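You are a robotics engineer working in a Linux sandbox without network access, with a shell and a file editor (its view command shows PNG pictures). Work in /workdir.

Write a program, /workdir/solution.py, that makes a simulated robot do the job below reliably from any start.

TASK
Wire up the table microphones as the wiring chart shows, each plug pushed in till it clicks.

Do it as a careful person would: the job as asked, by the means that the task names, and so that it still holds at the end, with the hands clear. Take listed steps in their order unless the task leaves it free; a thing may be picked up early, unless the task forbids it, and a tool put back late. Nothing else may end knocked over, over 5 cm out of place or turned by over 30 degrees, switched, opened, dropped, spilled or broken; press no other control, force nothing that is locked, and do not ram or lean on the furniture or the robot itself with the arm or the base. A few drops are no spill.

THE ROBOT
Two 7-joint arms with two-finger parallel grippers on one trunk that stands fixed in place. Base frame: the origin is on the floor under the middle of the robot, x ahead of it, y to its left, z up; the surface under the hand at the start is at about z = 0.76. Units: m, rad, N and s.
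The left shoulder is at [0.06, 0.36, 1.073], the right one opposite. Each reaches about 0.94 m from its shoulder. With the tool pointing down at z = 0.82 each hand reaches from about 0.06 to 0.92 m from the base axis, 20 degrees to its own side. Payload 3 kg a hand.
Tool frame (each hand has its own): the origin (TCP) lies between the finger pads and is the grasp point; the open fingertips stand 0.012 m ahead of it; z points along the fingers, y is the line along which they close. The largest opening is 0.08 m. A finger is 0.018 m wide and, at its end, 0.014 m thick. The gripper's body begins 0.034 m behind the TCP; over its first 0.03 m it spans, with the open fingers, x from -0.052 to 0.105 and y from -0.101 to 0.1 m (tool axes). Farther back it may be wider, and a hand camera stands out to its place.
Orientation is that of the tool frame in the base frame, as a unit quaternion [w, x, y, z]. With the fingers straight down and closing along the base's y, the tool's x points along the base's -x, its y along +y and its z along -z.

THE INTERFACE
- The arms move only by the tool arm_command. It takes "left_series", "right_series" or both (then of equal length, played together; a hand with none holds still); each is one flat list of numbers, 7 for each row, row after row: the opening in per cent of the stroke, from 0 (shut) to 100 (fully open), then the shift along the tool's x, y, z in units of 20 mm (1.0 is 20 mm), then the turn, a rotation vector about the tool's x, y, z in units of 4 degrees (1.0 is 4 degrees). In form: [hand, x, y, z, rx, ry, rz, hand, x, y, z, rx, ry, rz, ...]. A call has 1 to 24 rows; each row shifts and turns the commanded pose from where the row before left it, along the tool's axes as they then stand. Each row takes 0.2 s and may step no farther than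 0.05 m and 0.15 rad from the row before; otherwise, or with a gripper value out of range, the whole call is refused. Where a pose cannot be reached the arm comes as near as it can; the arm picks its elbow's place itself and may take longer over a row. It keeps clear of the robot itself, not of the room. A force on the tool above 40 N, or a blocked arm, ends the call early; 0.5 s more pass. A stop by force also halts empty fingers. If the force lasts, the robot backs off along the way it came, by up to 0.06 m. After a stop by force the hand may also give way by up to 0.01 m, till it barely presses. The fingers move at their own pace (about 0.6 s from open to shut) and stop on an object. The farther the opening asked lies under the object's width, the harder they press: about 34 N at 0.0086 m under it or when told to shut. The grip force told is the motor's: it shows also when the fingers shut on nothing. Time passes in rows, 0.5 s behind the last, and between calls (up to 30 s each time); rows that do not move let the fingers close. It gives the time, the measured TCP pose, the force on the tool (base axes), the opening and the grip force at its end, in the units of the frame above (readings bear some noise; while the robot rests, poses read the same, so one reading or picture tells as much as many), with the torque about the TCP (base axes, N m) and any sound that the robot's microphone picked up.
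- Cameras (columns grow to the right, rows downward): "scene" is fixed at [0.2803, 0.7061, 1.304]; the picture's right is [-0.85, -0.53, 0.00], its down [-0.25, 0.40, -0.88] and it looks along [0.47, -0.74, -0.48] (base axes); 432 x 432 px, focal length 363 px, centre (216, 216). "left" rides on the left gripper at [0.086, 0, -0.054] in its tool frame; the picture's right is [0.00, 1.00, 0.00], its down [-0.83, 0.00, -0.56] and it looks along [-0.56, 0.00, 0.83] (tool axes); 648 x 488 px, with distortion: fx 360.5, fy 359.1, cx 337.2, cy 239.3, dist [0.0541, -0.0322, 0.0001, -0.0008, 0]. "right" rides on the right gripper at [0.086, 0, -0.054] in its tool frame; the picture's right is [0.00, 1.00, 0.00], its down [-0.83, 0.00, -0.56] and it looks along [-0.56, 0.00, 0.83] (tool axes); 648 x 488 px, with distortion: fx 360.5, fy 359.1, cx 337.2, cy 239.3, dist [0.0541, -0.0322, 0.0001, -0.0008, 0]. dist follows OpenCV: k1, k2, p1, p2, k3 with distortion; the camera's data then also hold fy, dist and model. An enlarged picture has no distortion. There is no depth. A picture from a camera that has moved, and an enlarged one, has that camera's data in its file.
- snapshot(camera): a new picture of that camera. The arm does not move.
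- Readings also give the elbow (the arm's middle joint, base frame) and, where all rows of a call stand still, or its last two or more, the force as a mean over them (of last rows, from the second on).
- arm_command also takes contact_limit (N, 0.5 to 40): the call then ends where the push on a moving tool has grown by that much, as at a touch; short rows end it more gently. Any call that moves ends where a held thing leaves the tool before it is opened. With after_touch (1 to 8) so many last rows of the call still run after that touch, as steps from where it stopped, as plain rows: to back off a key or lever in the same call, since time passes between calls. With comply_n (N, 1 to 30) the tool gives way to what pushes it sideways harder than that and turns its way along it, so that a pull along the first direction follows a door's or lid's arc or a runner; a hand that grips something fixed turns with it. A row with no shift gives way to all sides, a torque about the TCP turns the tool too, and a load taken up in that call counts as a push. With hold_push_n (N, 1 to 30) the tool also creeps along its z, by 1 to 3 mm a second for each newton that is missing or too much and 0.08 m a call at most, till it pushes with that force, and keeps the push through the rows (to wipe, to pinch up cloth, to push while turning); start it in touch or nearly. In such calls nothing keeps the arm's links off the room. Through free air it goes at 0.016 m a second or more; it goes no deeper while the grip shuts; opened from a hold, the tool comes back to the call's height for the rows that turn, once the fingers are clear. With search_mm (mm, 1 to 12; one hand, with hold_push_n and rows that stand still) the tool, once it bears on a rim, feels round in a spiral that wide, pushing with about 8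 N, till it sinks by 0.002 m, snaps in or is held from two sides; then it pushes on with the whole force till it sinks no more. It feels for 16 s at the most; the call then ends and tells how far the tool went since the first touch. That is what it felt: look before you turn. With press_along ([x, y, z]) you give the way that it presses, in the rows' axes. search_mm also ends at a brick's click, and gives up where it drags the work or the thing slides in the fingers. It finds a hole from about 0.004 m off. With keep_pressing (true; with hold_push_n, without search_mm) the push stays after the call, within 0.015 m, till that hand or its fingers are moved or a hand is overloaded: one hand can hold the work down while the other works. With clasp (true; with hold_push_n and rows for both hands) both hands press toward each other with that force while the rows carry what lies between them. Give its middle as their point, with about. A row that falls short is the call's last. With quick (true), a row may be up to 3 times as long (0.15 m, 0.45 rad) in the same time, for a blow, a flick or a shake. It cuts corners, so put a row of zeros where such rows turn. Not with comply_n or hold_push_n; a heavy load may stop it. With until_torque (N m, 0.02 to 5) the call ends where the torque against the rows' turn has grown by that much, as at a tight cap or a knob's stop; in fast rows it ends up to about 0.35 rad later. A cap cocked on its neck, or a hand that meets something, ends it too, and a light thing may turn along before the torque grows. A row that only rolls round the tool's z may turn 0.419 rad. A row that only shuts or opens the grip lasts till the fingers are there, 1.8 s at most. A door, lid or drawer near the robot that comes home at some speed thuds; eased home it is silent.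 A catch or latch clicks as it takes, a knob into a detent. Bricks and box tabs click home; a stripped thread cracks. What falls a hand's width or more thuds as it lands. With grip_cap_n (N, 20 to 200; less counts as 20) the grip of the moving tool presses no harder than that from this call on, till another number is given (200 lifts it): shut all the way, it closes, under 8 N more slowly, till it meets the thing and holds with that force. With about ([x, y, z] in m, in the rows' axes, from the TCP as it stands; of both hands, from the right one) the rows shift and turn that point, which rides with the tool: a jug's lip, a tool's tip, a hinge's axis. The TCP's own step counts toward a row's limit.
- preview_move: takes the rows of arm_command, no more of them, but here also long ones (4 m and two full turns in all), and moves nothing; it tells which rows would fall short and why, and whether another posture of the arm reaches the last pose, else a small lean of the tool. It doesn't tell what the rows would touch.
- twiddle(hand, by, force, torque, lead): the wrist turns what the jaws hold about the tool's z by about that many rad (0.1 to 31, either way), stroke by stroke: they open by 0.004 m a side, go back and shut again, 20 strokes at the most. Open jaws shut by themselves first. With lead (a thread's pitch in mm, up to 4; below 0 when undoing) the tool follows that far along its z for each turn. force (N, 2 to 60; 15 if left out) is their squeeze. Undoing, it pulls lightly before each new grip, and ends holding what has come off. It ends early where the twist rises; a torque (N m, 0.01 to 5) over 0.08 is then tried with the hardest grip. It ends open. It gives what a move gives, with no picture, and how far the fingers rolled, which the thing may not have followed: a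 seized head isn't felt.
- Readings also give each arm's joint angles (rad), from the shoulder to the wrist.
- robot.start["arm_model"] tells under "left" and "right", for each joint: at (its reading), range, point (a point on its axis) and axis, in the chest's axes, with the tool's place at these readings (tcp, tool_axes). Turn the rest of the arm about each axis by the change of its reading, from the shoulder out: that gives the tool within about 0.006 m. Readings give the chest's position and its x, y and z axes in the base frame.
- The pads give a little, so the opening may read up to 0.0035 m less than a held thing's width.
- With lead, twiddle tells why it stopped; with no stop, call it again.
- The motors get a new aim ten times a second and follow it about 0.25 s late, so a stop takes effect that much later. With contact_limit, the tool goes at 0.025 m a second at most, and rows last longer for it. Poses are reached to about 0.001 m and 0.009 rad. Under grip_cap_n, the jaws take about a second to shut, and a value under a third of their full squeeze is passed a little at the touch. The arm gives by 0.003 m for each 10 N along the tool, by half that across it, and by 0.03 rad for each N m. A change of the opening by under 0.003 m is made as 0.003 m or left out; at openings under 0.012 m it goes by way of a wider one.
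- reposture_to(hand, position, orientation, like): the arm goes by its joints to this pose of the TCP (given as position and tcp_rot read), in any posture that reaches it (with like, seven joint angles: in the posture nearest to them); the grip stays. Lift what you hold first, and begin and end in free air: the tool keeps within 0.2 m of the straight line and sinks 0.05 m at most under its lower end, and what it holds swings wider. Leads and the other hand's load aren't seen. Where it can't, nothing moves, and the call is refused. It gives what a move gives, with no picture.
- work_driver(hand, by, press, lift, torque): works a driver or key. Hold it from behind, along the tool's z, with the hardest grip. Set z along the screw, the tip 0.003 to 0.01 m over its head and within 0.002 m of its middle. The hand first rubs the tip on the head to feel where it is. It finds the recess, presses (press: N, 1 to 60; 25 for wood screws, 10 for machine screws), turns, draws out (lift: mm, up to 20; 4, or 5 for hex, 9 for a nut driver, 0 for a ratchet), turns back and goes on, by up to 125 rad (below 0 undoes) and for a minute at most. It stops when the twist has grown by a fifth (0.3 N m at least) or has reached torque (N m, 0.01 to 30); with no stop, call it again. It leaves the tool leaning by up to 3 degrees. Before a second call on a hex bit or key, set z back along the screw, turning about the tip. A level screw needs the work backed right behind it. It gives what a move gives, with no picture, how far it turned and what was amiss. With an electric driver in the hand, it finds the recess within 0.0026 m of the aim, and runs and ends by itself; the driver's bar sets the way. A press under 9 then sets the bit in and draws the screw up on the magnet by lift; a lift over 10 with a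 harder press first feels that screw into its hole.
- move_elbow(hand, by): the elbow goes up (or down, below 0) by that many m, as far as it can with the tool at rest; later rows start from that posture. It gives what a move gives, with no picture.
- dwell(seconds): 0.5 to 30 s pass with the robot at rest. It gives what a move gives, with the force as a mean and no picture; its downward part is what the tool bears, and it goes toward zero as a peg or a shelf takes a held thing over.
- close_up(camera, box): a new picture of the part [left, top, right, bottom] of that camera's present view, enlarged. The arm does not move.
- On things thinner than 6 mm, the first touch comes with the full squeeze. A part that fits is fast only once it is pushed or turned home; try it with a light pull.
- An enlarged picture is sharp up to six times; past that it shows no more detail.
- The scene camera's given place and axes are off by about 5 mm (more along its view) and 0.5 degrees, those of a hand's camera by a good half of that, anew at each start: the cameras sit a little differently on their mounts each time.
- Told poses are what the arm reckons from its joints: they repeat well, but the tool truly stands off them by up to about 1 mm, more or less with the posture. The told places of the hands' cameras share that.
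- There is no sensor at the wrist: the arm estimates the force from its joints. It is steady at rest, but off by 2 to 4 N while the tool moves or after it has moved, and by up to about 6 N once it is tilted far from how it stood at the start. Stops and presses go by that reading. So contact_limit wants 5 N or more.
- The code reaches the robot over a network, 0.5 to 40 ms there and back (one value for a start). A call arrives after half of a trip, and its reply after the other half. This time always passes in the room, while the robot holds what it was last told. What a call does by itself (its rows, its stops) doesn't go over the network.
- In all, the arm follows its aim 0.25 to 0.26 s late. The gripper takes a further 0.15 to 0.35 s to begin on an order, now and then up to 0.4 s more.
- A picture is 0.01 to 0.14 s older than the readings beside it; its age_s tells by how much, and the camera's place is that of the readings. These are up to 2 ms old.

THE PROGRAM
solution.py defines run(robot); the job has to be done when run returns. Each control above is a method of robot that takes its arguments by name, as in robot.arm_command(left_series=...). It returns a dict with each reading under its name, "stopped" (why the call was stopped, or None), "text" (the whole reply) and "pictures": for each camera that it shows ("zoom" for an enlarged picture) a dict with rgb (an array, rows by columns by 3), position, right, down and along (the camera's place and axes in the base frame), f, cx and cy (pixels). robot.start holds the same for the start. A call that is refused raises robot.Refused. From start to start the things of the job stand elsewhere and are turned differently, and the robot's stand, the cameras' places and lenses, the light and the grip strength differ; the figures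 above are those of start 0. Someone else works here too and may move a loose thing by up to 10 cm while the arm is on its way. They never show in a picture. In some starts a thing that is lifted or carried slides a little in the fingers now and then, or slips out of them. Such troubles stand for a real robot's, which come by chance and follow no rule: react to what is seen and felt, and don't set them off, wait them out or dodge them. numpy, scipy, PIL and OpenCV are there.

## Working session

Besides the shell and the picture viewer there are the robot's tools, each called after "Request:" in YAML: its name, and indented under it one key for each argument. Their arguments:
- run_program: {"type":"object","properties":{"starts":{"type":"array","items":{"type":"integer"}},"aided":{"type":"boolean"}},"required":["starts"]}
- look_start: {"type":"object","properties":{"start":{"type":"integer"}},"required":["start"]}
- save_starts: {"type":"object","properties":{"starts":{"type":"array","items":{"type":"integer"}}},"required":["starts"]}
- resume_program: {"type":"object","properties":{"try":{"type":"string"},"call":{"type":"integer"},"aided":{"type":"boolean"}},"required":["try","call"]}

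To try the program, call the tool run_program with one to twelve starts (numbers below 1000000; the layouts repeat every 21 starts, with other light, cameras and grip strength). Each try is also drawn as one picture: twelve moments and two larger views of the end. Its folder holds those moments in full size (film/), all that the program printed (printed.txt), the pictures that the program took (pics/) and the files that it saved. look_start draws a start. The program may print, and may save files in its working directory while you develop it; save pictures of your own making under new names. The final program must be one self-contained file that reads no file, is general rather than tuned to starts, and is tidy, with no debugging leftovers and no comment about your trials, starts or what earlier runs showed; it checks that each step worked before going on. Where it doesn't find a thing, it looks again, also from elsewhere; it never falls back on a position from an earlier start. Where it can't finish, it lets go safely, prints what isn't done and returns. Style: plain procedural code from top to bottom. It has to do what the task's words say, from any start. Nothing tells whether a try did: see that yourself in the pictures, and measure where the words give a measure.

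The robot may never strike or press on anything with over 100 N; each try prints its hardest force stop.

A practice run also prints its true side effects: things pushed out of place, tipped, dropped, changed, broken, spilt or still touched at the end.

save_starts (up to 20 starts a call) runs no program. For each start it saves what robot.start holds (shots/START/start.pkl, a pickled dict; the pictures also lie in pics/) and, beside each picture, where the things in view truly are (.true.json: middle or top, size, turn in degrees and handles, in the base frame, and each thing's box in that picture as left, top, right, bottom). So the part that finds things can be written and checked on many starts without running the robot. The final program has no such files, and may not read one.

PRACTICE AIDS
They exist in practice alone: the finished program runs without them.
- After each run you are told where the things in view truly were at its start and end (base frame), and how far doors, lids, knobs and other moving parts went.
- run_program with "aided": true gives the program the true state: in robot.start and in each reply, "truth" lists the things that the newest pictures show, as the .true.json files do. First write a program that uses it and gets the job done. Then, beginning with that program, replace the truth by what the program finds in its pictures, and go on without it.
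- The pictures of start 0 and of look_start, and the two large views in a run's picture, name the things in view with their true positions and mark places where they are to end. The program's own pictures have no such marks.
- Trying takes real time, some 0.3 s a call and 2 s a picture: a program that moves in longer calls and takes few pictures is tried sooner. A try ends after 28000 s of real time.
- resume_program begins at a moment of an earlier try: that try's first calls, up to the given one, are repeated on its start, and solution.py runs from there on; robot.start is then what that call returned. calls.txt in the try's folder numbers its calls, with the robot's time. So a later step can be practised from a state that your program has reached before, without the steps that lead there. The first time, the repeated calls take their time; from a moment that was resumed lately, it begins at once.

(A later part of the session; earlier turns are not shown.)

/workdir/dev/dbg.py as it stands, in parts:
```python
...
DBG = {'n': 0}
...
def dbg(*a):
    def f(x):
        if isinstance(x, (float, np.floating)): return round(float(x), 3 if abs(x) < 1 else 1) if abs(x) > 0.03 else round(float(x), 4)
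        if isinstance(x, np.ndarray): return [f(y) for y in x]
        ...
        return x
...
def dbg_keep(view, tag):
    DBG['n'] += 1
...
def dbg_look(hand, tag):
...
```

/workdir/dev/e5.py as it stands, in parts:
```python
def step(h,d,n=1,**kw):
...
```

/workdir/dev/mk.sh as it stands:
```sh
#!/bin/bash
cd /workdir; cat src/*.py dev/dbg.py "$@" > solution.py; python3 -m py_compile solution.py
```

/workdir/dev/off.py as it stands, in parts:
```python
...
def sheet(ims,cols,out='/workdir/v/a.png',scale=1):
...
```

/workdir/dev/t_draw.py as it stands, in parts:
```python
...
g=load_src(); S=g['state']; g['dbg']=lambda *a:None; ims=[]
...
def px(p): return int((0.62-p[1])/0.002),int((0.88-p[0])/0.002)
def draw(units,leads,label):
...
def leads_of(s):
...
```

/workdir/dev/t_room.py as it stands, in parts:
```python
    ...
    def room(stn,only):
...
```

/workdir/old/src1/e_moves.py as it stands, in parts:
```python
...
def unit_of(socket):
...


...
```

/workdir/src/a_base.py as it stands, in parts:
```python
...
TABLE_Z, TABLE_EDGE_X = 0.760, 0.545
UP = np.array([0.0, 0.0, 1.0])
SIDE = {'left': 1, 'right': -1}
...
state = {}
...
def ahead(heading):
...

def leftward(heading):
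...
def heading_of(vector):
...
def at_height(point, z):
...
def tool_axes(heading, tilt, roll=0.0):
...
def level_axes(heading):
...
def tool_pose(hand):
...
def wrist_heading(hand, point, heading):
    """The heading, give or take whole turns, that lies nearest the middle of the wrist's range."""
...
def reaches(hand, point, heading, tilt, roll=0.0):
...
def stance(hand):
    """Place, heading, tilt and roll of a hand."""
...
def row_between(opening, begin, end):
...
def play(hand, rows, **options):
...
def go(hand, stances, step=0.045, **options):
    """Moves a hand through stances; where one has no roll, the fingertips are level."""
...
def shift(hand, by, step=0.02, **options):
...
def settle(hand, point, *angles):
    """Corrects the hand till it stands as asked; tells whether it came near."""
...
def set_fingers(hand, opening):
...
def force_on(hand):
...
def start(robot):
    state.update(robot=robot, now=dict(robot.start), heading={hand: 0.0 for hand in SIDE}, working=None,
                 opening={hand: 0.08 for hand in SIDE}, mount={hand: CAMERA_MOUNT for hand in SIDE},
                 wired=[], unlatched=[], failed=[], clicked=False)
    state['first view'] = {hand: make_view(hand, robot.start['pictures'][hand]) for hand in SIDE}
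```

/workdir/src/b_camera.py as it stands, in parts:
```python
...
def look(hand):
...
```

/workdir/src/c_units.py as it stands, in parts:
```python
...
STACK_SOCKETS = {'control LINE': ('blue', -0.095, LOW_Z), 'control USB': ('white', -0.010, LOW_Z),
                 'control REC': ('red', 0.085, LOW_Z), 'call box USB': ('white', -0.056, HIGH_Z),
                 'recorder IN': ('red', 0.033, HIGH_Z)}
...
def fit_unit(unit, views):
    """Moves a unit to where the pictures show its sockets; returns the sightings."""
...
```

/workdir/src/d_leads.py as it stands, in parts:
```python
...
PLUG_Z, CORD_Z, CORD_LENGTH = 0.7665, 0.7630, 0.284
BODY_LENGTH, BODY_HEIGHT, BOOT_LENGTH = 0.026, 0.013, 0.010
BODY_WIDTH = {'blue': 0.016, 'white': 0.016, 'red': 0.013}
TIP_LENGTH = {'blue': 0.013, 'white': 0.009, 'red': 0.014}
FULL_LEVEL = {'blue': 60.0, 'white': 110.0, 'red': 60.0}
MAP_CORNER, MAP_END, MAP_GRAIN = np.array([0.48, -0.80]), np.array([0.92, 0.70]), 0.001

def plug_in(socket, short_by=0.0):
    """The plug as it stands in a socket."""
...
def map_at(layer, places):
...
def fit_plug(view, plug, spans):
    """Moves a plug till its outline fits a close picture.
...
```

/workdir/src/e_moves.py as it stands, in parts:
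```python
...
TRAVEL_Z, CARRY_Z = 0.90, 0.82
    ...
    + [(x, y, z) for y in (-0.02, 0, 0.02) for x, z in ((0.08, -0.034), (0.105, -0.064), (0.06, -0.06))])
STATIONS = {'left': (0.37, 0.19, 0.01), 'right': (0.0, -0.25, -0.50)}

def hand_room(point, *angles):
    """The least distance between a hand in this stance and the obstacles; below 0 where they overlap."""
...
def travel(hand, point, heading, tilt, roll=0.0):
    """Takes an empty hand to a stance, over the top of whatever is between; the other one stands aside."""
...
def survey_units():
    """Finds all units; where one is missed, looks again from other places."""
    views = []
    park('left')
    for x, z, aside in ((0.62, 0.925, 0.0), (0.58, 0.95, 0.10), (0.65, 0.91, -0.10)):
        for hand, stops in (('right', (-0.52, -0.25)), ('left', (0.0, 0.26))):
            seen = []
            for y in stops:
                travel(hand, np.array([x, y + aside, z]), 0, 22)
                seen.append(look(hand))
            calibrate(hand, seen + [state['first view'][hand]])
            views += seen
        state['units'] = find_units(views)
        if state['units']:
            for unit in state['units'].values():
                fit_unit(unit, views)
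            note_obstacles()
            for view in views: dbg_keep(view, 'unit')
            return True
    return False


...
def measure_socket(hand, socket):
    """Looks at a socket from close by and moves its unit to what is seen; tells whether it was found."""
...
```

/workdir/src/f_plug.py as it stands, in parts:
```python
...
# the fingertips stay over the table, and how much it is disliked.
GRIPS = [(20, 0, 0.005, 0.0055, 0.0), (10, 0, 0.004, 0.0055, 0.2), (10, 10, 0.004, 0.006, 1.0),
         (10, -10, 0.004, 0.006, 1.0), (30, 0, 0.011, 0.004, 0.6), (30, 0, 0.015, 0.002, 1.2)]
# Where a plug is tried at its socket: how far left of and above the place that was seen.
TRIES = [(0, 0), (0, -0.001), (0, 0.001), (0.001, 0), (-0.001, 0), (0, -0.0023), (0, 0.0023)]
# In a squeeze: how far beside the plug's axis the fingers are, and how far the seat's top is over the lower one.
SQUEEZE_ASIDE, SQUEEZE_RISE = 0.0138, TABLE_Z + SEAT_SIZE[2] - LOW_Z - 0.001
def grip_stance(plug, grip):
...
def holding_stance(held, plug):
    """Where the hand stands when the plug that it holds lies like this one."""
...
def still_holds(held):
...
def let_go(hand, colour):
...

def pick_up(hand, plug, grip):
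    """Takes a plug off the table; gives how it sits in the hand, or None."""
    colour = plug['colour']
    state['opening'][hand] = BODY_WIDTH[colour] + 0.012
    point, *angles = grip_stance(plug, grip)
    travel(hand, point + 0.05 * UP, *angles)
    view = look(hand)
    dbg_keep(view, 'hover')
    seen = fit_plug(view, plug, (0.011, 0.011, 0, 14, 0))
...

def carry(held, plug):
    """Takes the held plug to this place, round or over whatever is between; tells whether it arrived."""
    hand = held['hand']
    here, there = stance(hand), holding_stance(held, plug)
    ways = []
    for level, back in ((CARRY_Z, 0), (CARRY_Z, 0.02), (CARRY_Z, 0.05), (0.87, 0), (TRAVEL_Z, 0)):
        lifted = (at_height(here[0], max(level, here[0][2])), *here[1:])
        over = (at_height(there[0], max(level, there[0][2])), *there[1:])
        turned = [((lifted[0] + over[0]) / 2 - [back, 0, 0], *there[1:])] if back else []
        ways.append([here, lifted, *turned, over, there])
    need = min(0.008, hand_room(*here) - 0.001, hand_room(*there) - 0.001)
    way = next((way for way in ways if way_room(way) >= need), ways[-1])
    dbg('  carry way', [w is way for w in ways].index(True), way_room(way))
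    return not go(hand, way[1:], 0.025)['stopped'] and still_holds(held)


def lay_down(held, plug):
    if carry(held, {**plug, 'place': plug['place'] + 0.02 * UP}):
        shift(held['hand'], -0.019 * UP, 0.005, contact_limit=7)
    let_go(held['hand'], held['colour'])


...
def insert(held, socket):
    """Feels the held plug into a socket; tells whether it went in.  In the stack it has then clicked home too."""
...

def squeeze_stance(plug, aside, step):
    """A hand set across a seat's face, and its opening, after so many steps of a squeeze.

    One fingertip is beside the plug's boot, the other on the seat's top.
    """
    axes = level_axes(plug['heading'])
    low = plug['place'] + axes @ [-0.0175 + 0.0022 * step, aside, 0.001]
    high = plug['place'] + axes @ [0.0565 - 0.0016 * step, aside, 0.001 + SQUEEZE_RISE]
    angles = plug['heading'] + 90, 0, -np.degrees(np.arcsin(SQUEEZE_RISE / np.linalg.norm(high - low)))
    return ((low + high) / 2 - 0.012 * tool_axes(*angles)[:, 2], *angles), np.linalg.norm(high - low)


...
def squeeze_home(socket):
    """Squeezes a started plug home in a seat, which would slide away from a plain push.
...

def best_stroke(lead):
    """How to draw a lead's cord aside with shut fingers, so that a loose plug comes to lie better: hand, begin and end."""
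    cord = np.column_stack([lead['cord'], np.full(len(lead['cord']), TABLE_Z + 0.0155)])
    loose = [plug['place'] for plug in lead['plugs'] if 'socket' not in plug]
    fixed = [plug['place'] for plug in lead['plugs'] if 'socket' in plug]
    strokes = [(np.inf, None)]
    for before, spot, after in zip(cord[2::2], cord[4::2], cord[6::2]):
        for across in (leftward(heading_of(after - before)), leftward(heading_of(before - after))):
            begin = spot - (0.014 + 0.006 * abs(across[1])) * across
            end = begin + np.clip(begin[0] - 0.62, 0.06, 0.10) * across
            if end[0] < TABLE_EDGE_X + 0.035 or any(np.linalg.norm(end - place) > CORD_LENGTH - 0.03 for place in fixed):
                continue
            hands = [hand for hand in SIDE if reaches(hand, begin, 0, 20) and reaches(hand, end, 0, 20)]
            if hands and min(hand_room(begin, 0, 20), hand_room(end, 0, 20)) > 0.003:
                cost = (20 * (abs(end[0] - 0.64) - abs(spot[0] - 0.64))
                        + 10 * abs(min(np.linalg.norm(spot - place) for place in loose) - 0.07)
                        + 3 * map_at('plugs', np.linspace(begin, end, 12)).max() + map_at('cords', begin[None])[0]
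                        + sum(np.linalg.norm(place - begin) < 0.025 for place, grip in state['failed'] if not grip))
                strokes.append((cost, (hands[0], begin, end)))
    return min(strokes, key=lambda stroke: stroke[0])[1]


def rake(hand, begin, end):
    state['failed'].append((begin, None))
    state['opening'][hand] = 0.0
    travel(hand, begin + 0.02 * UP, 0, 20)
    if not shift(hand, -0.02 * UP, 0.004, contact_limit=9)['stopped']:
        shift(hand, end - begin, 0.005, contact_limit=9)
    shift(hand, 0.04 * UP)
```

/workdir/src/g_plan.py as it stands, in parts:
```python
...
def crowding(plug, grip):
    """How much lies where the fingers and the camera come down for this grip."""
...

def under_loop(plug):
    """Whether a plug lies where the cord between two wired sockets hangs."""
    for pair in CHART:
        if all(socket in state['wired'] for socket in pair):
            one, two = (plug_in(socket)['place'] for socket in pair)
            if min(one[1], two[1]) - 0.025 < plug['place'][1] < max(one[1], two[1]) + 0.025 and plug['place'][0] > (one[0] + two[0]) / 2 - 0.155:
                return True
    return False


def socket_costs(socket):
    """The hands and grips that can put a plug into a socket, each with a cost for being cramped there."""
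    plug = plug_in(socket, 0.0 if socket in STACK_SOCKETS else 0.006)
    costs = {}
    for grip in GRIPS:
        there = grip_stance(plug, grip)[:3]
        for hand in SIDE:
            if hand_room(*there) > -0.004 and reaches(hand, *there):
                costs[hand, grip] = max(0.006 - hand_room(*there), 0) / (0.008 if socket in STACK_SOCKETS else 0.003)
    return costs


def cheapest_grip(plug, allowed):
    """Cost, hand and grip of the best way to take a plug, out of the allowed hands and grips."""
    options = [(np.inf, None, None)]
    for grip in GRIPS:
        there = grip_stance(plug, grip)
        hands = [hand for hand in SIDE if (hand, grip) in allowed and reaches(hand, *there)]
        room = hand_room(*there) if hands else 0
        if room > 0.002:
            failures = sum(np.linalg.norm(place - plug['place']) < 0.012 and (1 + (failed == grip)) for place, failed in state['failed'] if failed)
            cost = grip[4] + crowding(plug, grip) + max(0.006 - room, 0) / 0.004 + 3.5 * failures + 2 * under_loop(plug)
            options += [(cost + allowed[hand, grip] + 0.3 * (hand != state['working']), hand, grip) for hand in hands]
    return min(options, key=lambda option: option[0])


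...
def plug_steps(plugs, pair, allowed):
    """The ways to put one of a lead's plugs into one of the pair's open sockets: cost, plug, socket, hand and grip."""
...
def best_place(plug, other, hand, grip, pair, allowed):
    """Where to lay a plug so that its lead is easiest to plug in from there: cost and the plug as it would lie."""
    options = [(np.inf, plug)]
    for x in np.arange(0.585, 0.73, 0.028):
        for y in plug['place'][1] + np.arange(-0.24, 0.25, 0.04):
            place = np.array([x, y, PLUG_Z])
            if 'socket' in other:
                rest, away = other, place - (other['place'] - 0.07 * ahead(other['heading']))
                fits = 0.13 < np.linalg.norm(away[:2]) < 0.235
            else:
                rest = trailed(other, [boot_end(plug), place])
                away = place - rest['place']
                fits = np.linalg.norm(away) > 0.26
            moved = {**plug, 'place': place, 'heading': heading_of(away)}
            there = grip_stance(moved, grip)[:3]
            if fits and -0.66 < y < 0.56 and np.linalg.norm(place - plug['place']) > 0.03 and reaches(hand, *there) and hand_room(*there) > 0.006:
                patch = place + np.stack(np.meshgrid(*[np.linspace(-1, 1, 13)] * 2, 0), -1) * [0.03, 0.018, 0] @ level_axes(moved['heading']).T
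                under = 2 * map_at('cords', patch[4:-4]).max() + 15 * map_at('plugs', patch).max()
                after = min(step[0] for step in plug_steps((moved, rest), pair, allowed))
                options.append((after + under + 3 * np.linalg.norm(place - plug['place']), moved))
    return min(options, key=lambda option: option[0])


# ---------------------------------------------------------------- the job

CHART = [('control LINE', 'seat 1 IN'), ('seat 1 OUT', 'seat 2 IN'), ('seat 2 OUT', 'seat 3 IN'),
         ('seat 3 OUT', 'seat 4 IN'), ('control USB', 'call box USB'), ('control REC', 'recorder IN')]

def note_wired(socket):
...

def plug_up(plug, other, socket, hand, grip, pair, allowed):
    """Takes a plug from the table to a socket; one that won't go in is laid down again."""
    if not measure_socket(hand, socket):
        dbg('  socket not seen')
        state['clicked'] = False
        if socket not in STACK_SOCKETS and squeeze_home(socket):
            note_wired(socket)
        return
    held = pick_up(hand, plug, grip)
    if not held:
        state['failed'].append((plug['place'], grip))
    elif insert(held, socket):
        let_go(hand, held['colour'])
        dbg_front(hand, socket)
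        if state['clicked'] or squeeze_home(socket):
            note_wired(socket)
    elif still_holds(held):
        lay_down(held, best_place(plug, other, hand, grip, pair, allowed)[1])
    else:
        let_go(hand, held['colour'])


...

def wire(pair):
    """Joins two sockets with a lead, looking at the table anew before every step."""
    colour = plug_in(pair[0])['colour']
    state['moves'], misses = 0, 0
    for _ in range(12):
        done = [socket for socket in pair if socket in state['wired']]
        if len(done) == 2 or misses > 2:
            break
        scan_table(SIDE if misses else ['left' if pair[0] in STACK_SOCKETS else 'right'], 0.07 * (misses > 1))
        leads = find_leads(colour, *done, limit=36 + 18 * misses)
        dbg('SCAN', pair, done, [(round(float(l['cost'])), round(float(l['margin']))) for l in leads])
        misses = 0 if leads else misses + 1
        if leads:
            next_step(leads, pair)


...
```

View /workdir/v/a.png

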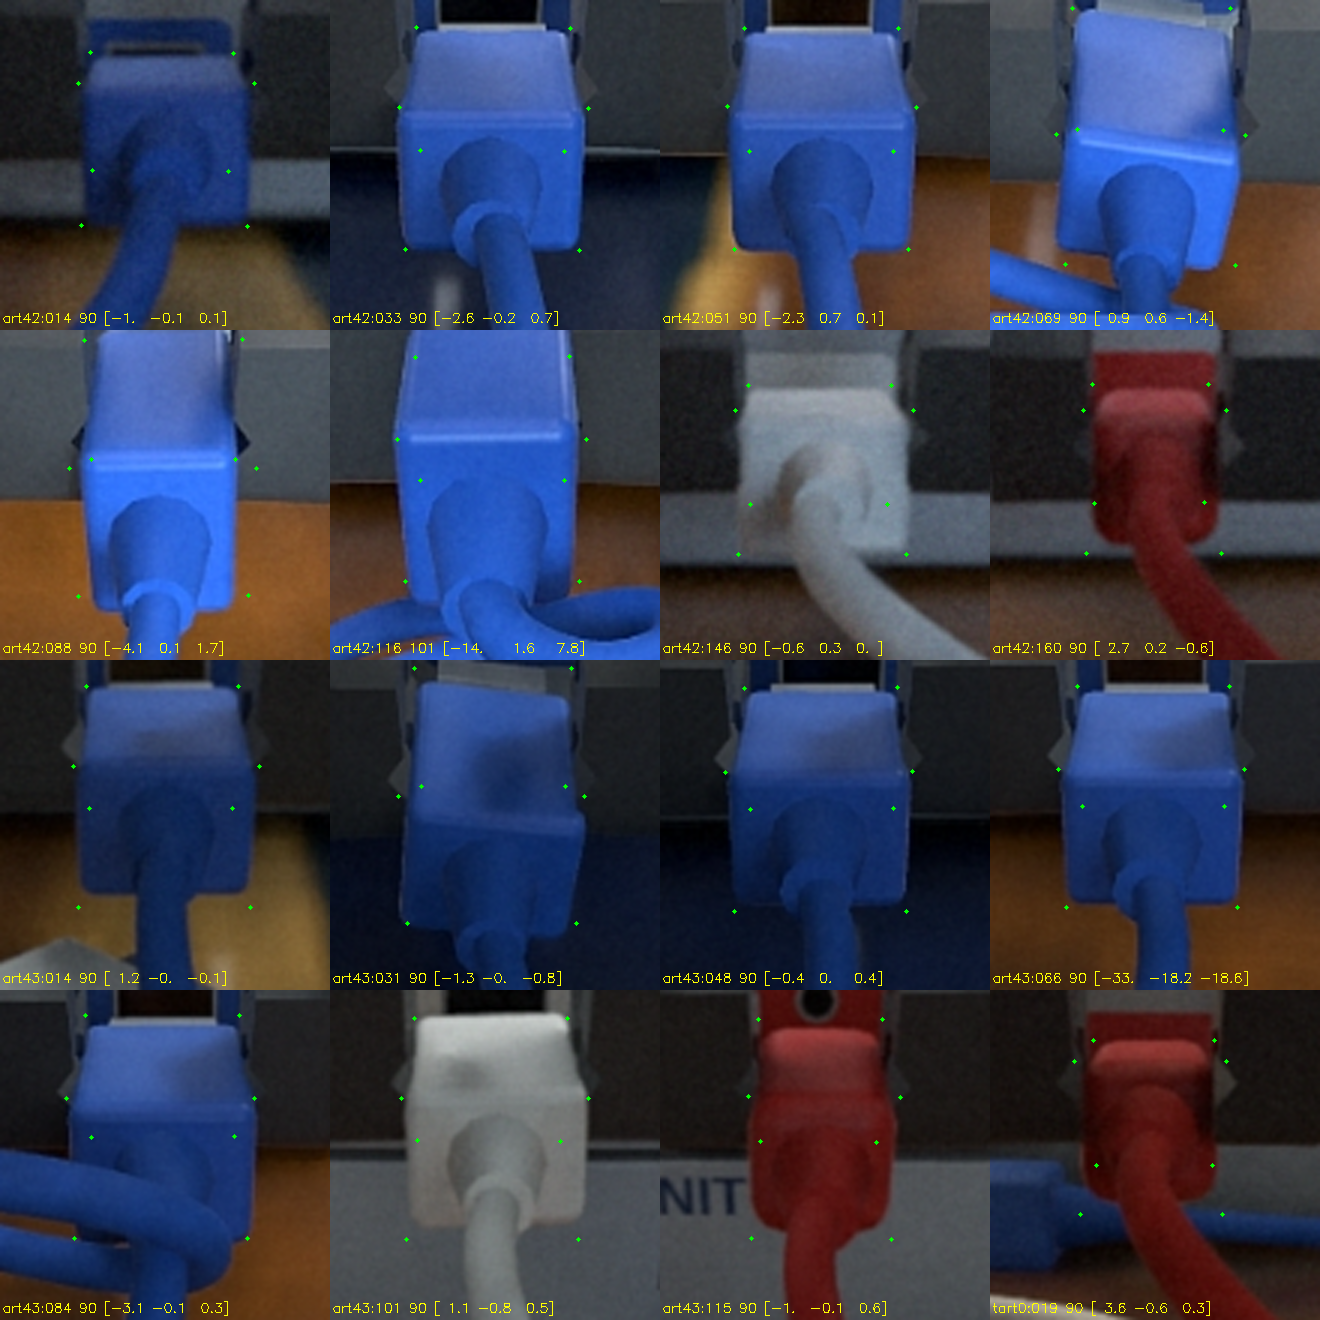

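```bash
cd /workdir && cp -r src old/src3
python3 - <<'E'
import re
p='/workdir/src/f_plug.py'; s=open(p).read()

s=s.replace('''GRIPS = [(20, 0, 0.005, 0.0055, 0.0), (10, 0, 0.004, 0.0055, 0.2), (10, 10, 0.004, 0.006, 1.0),
         (10, -10, 0.004, 0.006, 1.0), (30, 0, 0.011, 0.004, 0.6), (30, 0, 0.015, 0.002, 1.2)]
''','''UPRIGHT_GRIPS = [(20, 0, 0.005, 0.0055, 0.0), (10, 0, 0.004, 0.0055, 0.4)]
LOW_GRIPS = [(30, 0, 0.011, 0.004, 0.6), (30, 0, 0.015, 0.002, 1.2)]
# These reach nearer to a seat, but leave the plug askew in the fingers: they only serve to move it.
ROLLED_GRIPS = [(10, 10, 0.004, 0.006, 1.0), (10, -10, 0.004, 0.006, 1.0)]
''')

a=s.index('def pick_up'); b=s.index('def carry')
s=s[:a]+'''def roll_over(hand, plug):
    """Tips a plug that stands on its narrow side between the fingers over to where there is more room."""
    def taken(way):
        return map_at('cords', plug['place'] + np.outer([0.015, 0.02, 0.025], way)).max() + 0.7 * (way @ state['tipped'])

    way = state['tipped'] = min(leftward(plug['heading']), -leftward(plug['heading']), key=taken)
    set_fingers(hand, BODY_HEIGHT + 0.010)
    point, *angles = stance(hand)
    go(hand, [(point + 0.004 * way + 0.003 * UP, *angles), (point + 0.020 * way + 0.012 * UP, *angles)], 0.002)


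def pick_up(hand, plug, grip):
    """Takes a plug off the table; gives how it sits in the hand, or None."""
    colour = plug['colour']
    state['opening'][hand] = BODY_WIDTH[colour] + 0.012
    point, *angles = grip_stance(plug, grip)
    travel(hand, point + 0.05 * UP, *angles)
    view = look(hand)
    dbg_keep(view, 'hover')
    seen = fit_plug(view, plug, (0.011, 0.011, 0, 14, 0))
    dbg('  hover', hand, colour, 'fit', seen['fit'], 1000 * (seen['place'] - plug['place'])[:2], seen['heading'] - plug['heading'])
    point, heading, *angles = grip_stance(seen, grip)
    angles = wrist_heading(hand, point, heading), *angles
    if seen['fit'] > 0.27 and hand_room(point, *angles) > 0:
        go(hand, [(point + 0.02 * UP, *angles)], 0.02)
        touched = go(hand, [(point, *angles)], 0.005, contact_limit=9)['stopped']
        if touched: dbg('  landed', 1000 * (stance(hand)[0] - point)[2])
        if stance(hand)[0][2] < point[2] + 0.002 and settle(hand, point, *angles):
            set_fingers(hand, 0.0)
            point, axes = tool_pose(hand)
            held = {'hand': hand, 'colour': colour, 'middle': (seen['place'] - point) @ axes * [1, 0, 1],
                    'tilt': stance(hand)[2], 'width': state['now'][hand + '_opening']}
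            dbg('  gripped', held['width'], 1000 * held['middle'], stance(hand), force_on(hand))
            if -0.0024 < held['width'] - BODY_WIDTH[colour] < 0.005:
                shift(hand, (CARRY_Z - point[2]) * UP)
                DBG['held'] = held
                if still_holds(held):
                    return held
            elif abs(held['width'] - BODY_HEIGHT) < 0.002:
                dbg('  ROLL OVER')
                roll_over(hand, seen)
        let_go(hand, colour)
    state['failed'].append((plug['place'], grip))
    return None


'''+s[b:]

a=s.index('def lay_down'); b=s.index('def squeeze_stance')
s=s[:a]+'''def lay_down(held):
    """Lowers the held plug onto the table where it is, and lets go."""
    hand = held['hand']
    point, axes = tool_pose(hand)
    height = (point + axes @ held['middle'])[2] - PLUG_Z
    if height > 0.02:
        shift(hand, (0.02 - height) * UP)
    shift(hand, (0.0005 - min(height, 0.02)) * UP, 0.005, contact_limit=8)
    let_go(hand, held['colour'])


def depth_in(held, socket):
    """How far the held plug's tip is past a socket's mouth."""
    point, axes = tool_pose(held['hand'])
    touching = plug_in(socket, TIP_LENGTH[held['colour']])
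    return (point + axes @ held['middle'] - touching['place']) @ ahead(touching['heading'])


def ease_off(hand, inward):
    """Takes the push off a hand, whose arm has given under it."""
    shift(hand, 0.0002 * min(force_on(hand) @ inward, 0) * inward)


def start_plug(held, socket):
    """Feels the held plug's tip into a socket; tells whether it went in.  If not, it is laid down in front."""
    hand, length, axes = held['hand'], TIP_LENGTH[held['colour']], level_axes(unit_of(socket)['heading'])
    inward, rim = axes[:, 0], -0.0025 if socket in STACK_SOCKETS else -0.0005
    state['clicked'] = False
    if carry(held, plug_in(socket, length + 0.025)):
        dbg_look(hand, 'before')
        for left, up in TRIES:
            before = plug_in(socket, length + 0.004)
            before['place'] += axes @ [0, left, up]
            if not (still_holds(held) and settle(hand, *holding_stance(held, before))):
                break
            shift(hand, (0.004 + length) * inward, 0.001, contact_limit=7)
            depth = depth_in(held, socket)
            dbg('   touch', 1000 * depth, 1000 * left, 1000 * up, np.round(force_on(hand) @ axes, 1), state['clicked'])
            if state['clicked'] or depth > rim + 0.0022:
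                unit_of(socket)['place'] = unit_of(socket)['place'] + left * axes[:, 1]
                return True
            rim = max(rim, depth)
            shift(hand, -(depth + 0.005) * inward, 0.003)
        shift(hand, -0.03 * inward, 0.005)
    dbg('  LAY DOWN')
    lay_down(held)
    return False


def push_on(hand, inward, free_way):
    """Pushes till a click, or till the unit slides away; tells whether it met anything within the free way."""
    begin, unloaded = stance(hand)[0], force_on(hand) @ inward
    # A tilted hand gives way upward under a push, which would cock the plug in its socket.
    rise = 0.000075 * np.sin(np.radians(2 * stance(hand)[2]))
    push, allowed_for, met, limit = 0.0, 0.0, False, free_way
    for _ in range(16):
        gone = (stance(hand)[0] - begin) @ inward
        if push > 9 and not met:
            met, limit = True, gone + 0.0065
        if state['clicked'] or push > 26 or gone > limit:
            break
        if DBG.get('force_tap') and met and gone > 0 and state['opening'][hand] == 0: break
        stopped = shift(hand, 0.002 * inward - rise * (push - allowed_for) * UP, 0.002)['stopped']
        allowed_for, push = push, unloaded - force_on(hand) @ inward
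        dbg('     push', 1000 * (stance(hand)[0] - begin) @ inward, push, state['clicked'])
        if DBG.get('force_tap') and met and state['opening'][hand] > 0: break
        if stopped:
            break
    ease_off(hand, inward)
    return met or state['clicked']


def push_home(held, socket):
    """Pushes a started plug home in the stack; tells whether it is in the socket.

    Where it doesn't click, the fingers let go, so that it can set itself straight, and push on its shoulders.
    Where the stack slides away from that, they give it a short tap, against the stack's own mass.
    """
    hand, unit = held['hand'], unit_of(socket)
    inward = ahead(unit['heading'])
    push_on(hand, inward, TIP_LENGTH[held['colour']] + 0.004 - depth_in(held, socket))
    if not state['clicked']:
        point, axes = tool_pose(hand)
        back = at_height(point + axes @ held['middle'], unit['sockets'][socket][2]) - BODY_LENGTH / 2 * inward
        angles = stance(hand)[1], 20, 0
        behind = back - 0.006 * inward - tool_axes(*angles) @ FINGERTIP_EDGE
        set_fingers(hand, held['width'] + 0.007)
        go(hand, [(behind, *angles)], 0.005)
        settle(hand, behind, *angles)
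        set_fingers(hand, BOOT_WIDTH + 0.001)
        dbg('  SHOULDERS')
        if not push_on(hand, inward, 0.014):
            let_go(hand, held['colour'])
            return False
        for _ in range(4):
            shoved = np.linalg.norm(unit['place'] - unit['first place']) + 0.7 * depth_in(held, socket) + 0.005
            if state['clicked'] or shoved > 0.038:
                break
            shift(hand, -0.012 * inward, 0.004)
            point, *angles = stance(hand)
            way = [(point + reach * inward, *angles) for reach in (0, 0.049, 0.002)]
            play(hand, [row_between(state['opening'][hand], *ends) for ends in zip(way, way[1:])])
            dbg('  TAP', 1000 * shoved, state['clicked'])
            if not state['clicked']:
                shift(hand, 0.008 * inward, 0.004)
                push_on(hand, inward, 0.016)
    let_go(hand, held['colour'])
    return True


def leave_started(held, socket):
    """Puts a started plug deep enough into a seat to stay there, and lets go."""
    inward = ahead(unit_of(socket)['heading'])
    for _ in range(3):
        if depth_in(held, socket) < 0.0055:
            shift(held['hand'], 0.003 * inward, 0.001)
            dbg('   deeper', 1000 * depth_in(held, socket), np.round(force_on(held['hand']) @ inward, 1))
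    ease_off(held['hand'], inward)
    let_go(held['hand'], held['colour'])


'''+s[b:]
s=s.replace('''# In a squeeze:''','''FINGERTIP_EDGE = np.array([-0.009, 0.0, 0.012])
# In a squeeze:''')
a=s.index('def best_stroke'); b=s.index('def rake')
s=s[:a]+s[b:]
open(p,'w').write(s)

p='/workdir/src/d_leads.py'; s=open(p).read()
s=s.replace("BODY_LENGTH, BODY_HEIGHT, BOOT_LENGTH = 0.026, 0.013, 0.010","BODY_LENGTH, BODY_HEIGHT, BOOT_LENGTH, BOOT_WIDTH = 0.026, 0.013, 0.010, 0.009")
s=s.replace("np.array([0.48, -0.80])","np.array([0.48, -0.84])")
open(p,'w').write(s)
p='/workdir/src/a_base.py'; s=open(p).read()
s=s.replace("failed=[], clicked=False)","failed=[], tipped=np.zeros(3), clicked=False)")
open(p,'w').write(s)
p='/workdir/src/e_moves.py'; s=open(p).read()
s=s.replace("'right': (0.0, -0.25, -0.50)}","'right': (0.0, -0.20, -0.40, -0.60)}")
s=s.replace("""                fit_unit(unit, views)
""","""                fit_unit(unit, views)
                unit['first place'] = unit['place']
""")
open(p,'w').write(s)

p='/workdir/src/g_plan.py'; s=open(p).read()
s=s.replace('''def under_loop(plug):
    """Whether a plug lies where the cord between two wired sockets hangs."""''','''def under_loop(place):
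    """Whether a place lies where the cord between two wired sockets hangs."""''')
s=s.replace('''            if min(one[1], two[1]) - 0.025 < plug['place'][1] < max(one[1], two[1]) + 0.025 and plug['place'][0] > (one[0] + two[0]) / 2 - 0.155:
                return True''','''            middle = (one + two) / 2
            if abs(place[1] - middle[1]) < abs(one[1] - two[1]) / 2 + 0.032 and place[0] > middle[0] - 0.155:
                return True''')
s=s.replace('''    costs = {}
    for grip in GRIPS:''','''    costs = {}
    for grip in UPRIGHT_GRIPS + LOW_GRIPS:''')
s=s.replace('''    for grip in GRIPS:
        there = grip_stance(plug, grip)
''','''    for grip in UPRIGHT_GRIPS + LOW_GRIPS + ROLLED_GRIPS:
        there = grip_stance(plug, grip)
''')
s=s.replace('''            cost = grip[4] + crowding(plug, grip) + max(0.006 - room, 0) / 0.004 + 3.5 * failures + 2 * under_loop(plug)
''','''            cost = (grip[4] + (0.5 if 'raked' in plug else crowding(plug, grip)) + max(0.006 - room, 0) / 0.004
                    + 3.5 * failures + 7 * under_loop(plug['place']))
''')
s=s.replace("for x in np.arange(0.585, 0.73, 0.028):","for x in np.arange(0.615, 0.73, 0.022):")
s=s.replace("np.arange(-0.24, 0.25, 0.04)","np.arange(-0.28, 0.29, 0.04)").replace("-0.66 < y < 0.56","-0.73 < y < 0.56")
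s=s.replace('''

# ---------------------------------------------------------------- the job
''','''

def best_stroke(lead, plug, other, pair, allowed):
    """How to draw a cord aside with shut fingers, so that this plug of it comes to lie better: cost, hand, begin and end."""
    cord = np.column_stack([lead['cord'], np.full(len(lead['cord']), TABLE_Z + 0.0155)])
    strokes = [(np.inf, None)]
    for before, spot, after in zip(cord[::2], cord[2::2], cord[4::2]):
        far = np.linalg.norm((spot - plug['place'])[:2])
        for across in (leftward(heading_of(after - before)), leftward(heading_of(before - after))) if far < 0.17 else ():
            begin = spot - (0.014 + 0.006 * abs(across[1])) * across
            for length in (0.05, 0.07, 0.09, 0.11, 0.13):
                end = begin + length * across
                hands = [hand for hand in SIDE if reaches(hand, begin, 0, 20) and reaches(hand, end, 0, 20)]
                if (not hands or end[0] < min(TABLE_EDGE_X + 0.06, begin[0]) or min(hand_room(begin, 0, 20), hand_room(end, 0, 20)) < 0.003
                        or 'socket' in other and np.linalg.norm(end - other['place']) > CORD_LENGTH - 0.02):
                    break
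                moved = {**plug, 'place': plug['place'] + (length - 0.016) * np.clip(1.05 - 5 * far, 0, 0.8) * across, 'raked': True}
                then = min([step[0] for step in plug_steps((moved, other), pair, allowed) if step[1] is moved]
                           + [4 + cheapest_grip(moved, allowed[None])[0], 12 + 40 * (abs(moved['place'][0] - 0.65) - abs(plug['place'][0] - 0.65))])
                way = np.linspace(begin, end, 16)
                cost = (then + 20 * length + 10 * abs(far - 0.06) + 3 * map_at('plugs', way).max() + 1.5 * map_at('cords', way[:1])[0]
                        + 0.7 * map_at('cords', way[8:]).max() + 4 * (under_loop(begin) or under_loop(end))
                        + 2 * sum(np.linalg.norm(place - begin) < 0.02 for place, grip in state['failed'] if not grip))
                strokes.append((cost, hands[0], begin, end))
    return min(strokes, key=lambda stroke: stroke[0])


# ---------------------------------------------------------------- the job
''')
a=s.index('def plug_up'); b=s.index('def wire')
s=s[:a]+'''def plug_up(plug, socket, hand, grip):
    """Takes a plug from the table to a socket and pushes it home."""
    state['clicked'] = False
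    if not measure_socket(hand, socket):
        dbg('  socket not seen')
        if socket not in STACK_SOCKETS and squeeze_home(socket):
            note_wired(socket)
        return
    held = pick_up(hand, plug, grip)
    if held and start_plug(held, socket):
        if socket in STACK_SOCKETS:
            stays = push_home(held, socket)
        else:
            leave_started(held, socket)
            stays = squeeze_home(socket)
        if stays:
            note_wired(socket)


def move_plug(plug, hand, grip, moved):
    held = pick_up(hand, plug, grip)
    if held:
        carry(held, {**moved, 'place': moved['place'] + 0.02 * UP})
        lay_down(held)


def next_step(leads, pair):
    """Plugs in the easiest plug; where none is easy, moves or rakes one to a better place first."""
    allowed = {socket: socket_costs(socket) for socket in pair}
    allowed[None] = {(hand, grip): 0.0 for hand in SIDE for grip in UPRIGHT_GRIPS + ROLLED_GRIPS}
    steps = [(np.inf, None)]
    for lead in leads:
        # Leads that lie near the units go first, before wired cords come to hang over them.
        lead['rank'] = 12 * (0.75 - lead['cord'][:, 0].mean()) if len(leads) > 1 else 0.0
        unsure = 6 * ('socket' in lead['plugs'][0] and lead['margin'] < 3)
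        steps += [(cost + lead['rank'] + unsure, plug_up, *how) for cost, *how in plug_steps(lead['plugs'], pair, allowed)]
    for lead in leads:
        for plug, other in (lead['plugs'], lead['plugs'][::-1]):
            extra = 3 + lead['rank'] + state['moves']
            if 'socket' not in plug and extra + 1 < min(step[0] for step in steps):
                cost, hand, grip = cheapest_grip(plug, allowed[None])
                if extra + cost < min(step[0] for step in steps):
                    then, moved = best_place(plug, other, hand, grip, pair, allowed)
                    steps.append((extra + cost + then, move_plug, plug, hand, grip, moved))
                cost, *stroke = best_stroke(lead, plug, other, pair, allowed)
                steps.append((extra + cost, rake, *stroke))
    cost, step, *details = min(steps, key=lambda step: step[0])
    dbg(' step', step and step.__name__, 'cost', cost, [(d['place'][:2], d['heading']) if isinstance(d, dict) else d for d in details[:5]], 'of', sorted((round(float(s[0]), 1), s[1].__name__[0]) for s in steps[1:])[:6])
    if step:
        state['moves'] += step is not plug_up
        step(*details)


'''+s[b:]
s=s.replace('''            stays = squeeze_home(socket)
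        if''','''            stays = state['clicked'] or squeeze_home(socket)
        if''')
open(p,'w').write(s)
E
dev/mk.sh; cat dev/t_plan.py
```

```text
import sys; sys.path.insert(0,'/workdir/dev')
from data import *
g=load_src(); S=g['state']
def f(x):
    if isinstance(x,(float,np.floating)): return round(float(x),2)
    if isinstance(x,(np.ndarray,tuple,list)): return [f(y) for y in x]
    return x
g['dbg']=lambda *a: print('  ',*[f(x) for x in a])
for n in ('plug_up','move_plug','rake'):
    fn=lambda *a:None; fn.__name__=n; g[n]=fn
for s in map(int,sys.argv[1:]):
    over,units,true=layout(g,s); S.update(units=units,wired=[],failed=[],working='left',moves=0); g['note_obstacles']()
    S['table']=g['map_table']([g['mark_colours'](v) for v in over]); t0=time.time()
    for pair in (g['CHART'][0],g['CHART'][1],g['CHART'][4],g['CHART'][5]):
        L=g['find_leads'](g['plug_in'](pair[0])['colour'])
        g['next_step'](L,pair)
    print('   t',round(time.time()-t0))
```

```bash
cd /workdir && python3 - <<'E'
p='/workdir/src/f_plug.py'; s=open(p).read()
a=s.index('def lay_down'); b=s.index('def depth_in')
s=s[:a]+'''def lay_down(held):
    """Lowers the held plug onto the table where it is, or nearer to the robot where there is no room, and lets go."""
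    hand = held['hand']
    point, *angles = stance(hand)
    low = at_height(point, PLUG_Z + 0.0005 - (tool_axes(*angles) @ held['middle'])[2])
    while hand_room(low, *angles) < 0.003:
        low[0] -= 0.01
    if still_holds(held):
        go(hand, [(at_height(low, point[2]), *angles), (at_height(low, min(point[2], low[2] + 0.02)), *angles)], 0.02)
        go(hand, [(low, *angles)], 0.005, contact_limit=8)
    let_go(hand, held['colour'])


'''+s[b:]
s=s.replace("< 0.005:\n                shift(hand, (CARRY_Z","< 0.0015:\n                shift(hand, (CARRY_Z")
a=s.index('def push_on'); b=s.index('def leave_started')
s=s[:a]+'''def push_on(hand, inward, free_way, loaded_way):
    """Pushes till a click, or as far as allowed without and with a load; tells whether it met anything."""
    begin, unloaded = stance(hand)[0], force_on(hand) @ inward
    # A tilted hand gives way upward under a push, which would cock the plug in its socket.
    rise = 0.000075 * np.sin(np.radians(2 * stance(hand)[2]))
    push, allowed_for, met, limit = 0.0, 0.0, False, free_way
    if DBG.get('force_tap'): loaded_way = 0.0
    for _ in range(16):
        gone = (stance(hand)[0] - begin) @ inward
        if push > 8 and not met:
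            met, limit = True, gone + loaded_way
        if state['clicked'] or push > 26 or gone >= limit:
            break
        stopped = shift(hand, 0.002 * inward - rise * (push - allowed_for) * UP, 0.002)['stopped']
        allowed_for, push = push, unloaded - force_on(hand) @ inward
        dbg('     push', 1000 * (stance(hand)[0] - begin) @ inward, push, state['clicked'])
        if stopped:
            break
    ease_off(hand, inward)
    return met or state['clicked']


def tap(hand, inward):
    """Draws the fingers back a little and brings them forward briskly, then back again."""
    shift(hand, -0.012 * inward, 0.004)
    point, *angles = stance(hand)
    way = [(point + reach * inward, *angles) for reach in (0, 0.049, 0.002, 0.008)]
    play(hand, [row_between(state['opening'][hand], *ends) for ends in zip(way, way[1:])])


def push_home(held, socket):
    """Pushes a started plug home in the stack; tells whether it is in the socket.

    Where it doesn't click, the fingers let go, so that it can set itself straight, and push on its shoulders.
    Where the stack slides away from that, they give it a tap, which the stack's own mass stands against.
    """
    hand, unit = held['hand'], unit_of(socket)
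    inward = ahead(unit['heading'])
    push_on(hand, inward, TIP_LENGTH[held['colour']] + 0.004 - depth_in(held, socket), 0.0065)
    if not state['clicked']:
        point, axes = tool_pose(hand)
        back = at_height(point + axes @ held['middle'], unit['sockets'][socket][2]) - BODY_LENGTH / 2 * inward
        angles = stance(hand)[1], 20, 0
        touching = back - tool_axes(*angles) @ FINGERTIP_EDGE
        set_fingers(hand, held['width'] + 0.007)
        go(hand, [(touching - 0.006 * inward, *angles)], 0.005)
        settle(hand, touching - 0.006 * inward, *angles)
        set_fingers(hand, BOOT_WIDTH + 0.001)
        dbg('  SHOULDERS'); dbg_look(hand, 'shoulders')
        met = push_on(hand, inward, 0.014, 0.0065)
        for _ in range(4):
            shoved = np.linalg.norm(unit['place'] - unit['first place']) + 0.7 * (stance(hand)[0] - touching) @ inward
            if met and not state['clicked'] and shoved < 0.032:
                tap(hand, inward)
                dbg('  TAP', 1000 * shoved, state['clicked'])
                met = push_on(hand, inward, 0.018, 0.0)
    let_go(hand, held['colour'])
    return state['clicked'] or not measure_socket(hand, socket)


'''+s[b:]
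open(p,'w').write(s)
E
dev/mk.sh; cat > dev/t_plan.py <<'E'
import sys; sys.path.insert(0,'/workdir/dev')
from t_draw import *
def f(x):
    if isinstance(x,(float,np.floating)): return round(float(x),2)
    if isinstance(x,(np.ndarray,tuple,list)): return [f(y) for y in x]
    return x
last={}
g['dbg']=lambda *a: None
for n in ('plug_up','move_plug','rake'):
    def fn(*a,n=n): last['s']=(n,a)
    fn.__name__=n; g[n]=fn
ims=[]
for s in range(20):
    units,leads=leads_of(s); im=draw(units,leads,str(s)); t0=time.time()
    for pair in (g['CHART'][0],g['CHART'][1]):
        S['moves']=0; last.clear()
        L=[l for l in leads if l['plugs'][0]['colour']=='blue']
        if len(L)<4 and pair==g['CHART'][0]: continue
        L.sort(key=lambda l:-l['cord'][:,1].mean()); L=L[:1] if pair==g['CHART'][0] else L[-3:]
        g['next_step'](L,pair)
        if not last: continue
        n,a=last['s']
        if n=='plug_up': cv2.arrowedLine(im,px(a[0]['place']),px(g['plug_in'](a[1])['place']),(0,255,0),1,tipLength=.1)
        if n=='move_plug': cv2.arrowedLine(im,px(a[0]['place']),px(a[3]['place']),(255,160,0),2,tipLength=.15)
        if n=='rake': cv2.arrowedLine(im,px(a[1]),px(a[2]),(255,0,255),2,tipLength=.2)
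    print(round(time.time()-t0),end=' '); ims.append(im)
sheet(ims,2)
E
time python3 dev/t_plan.py
```

```text
Traceback (most recent call last):
  File "/workdir/dev/t_plan.py", line 14, in <module>
    units,leads=leads_of(s); im=draw(units,leads,str(s)); t0=time.time()
                                ~~~~^^^^^^^^^^^^^^^^^^^^
  File "/workdir/dev/t_draw.py", line 17, in draw
    ok=[gr for gr in g['GRIPS'] if g['hand_room'](*g['grip_stance'](p,gr))>.002]
                     ~^^^^^^^^^
KeyError: 'GRIPS'

real	0m1.025s
user	0m0.924s
sys	0m0.230s
```

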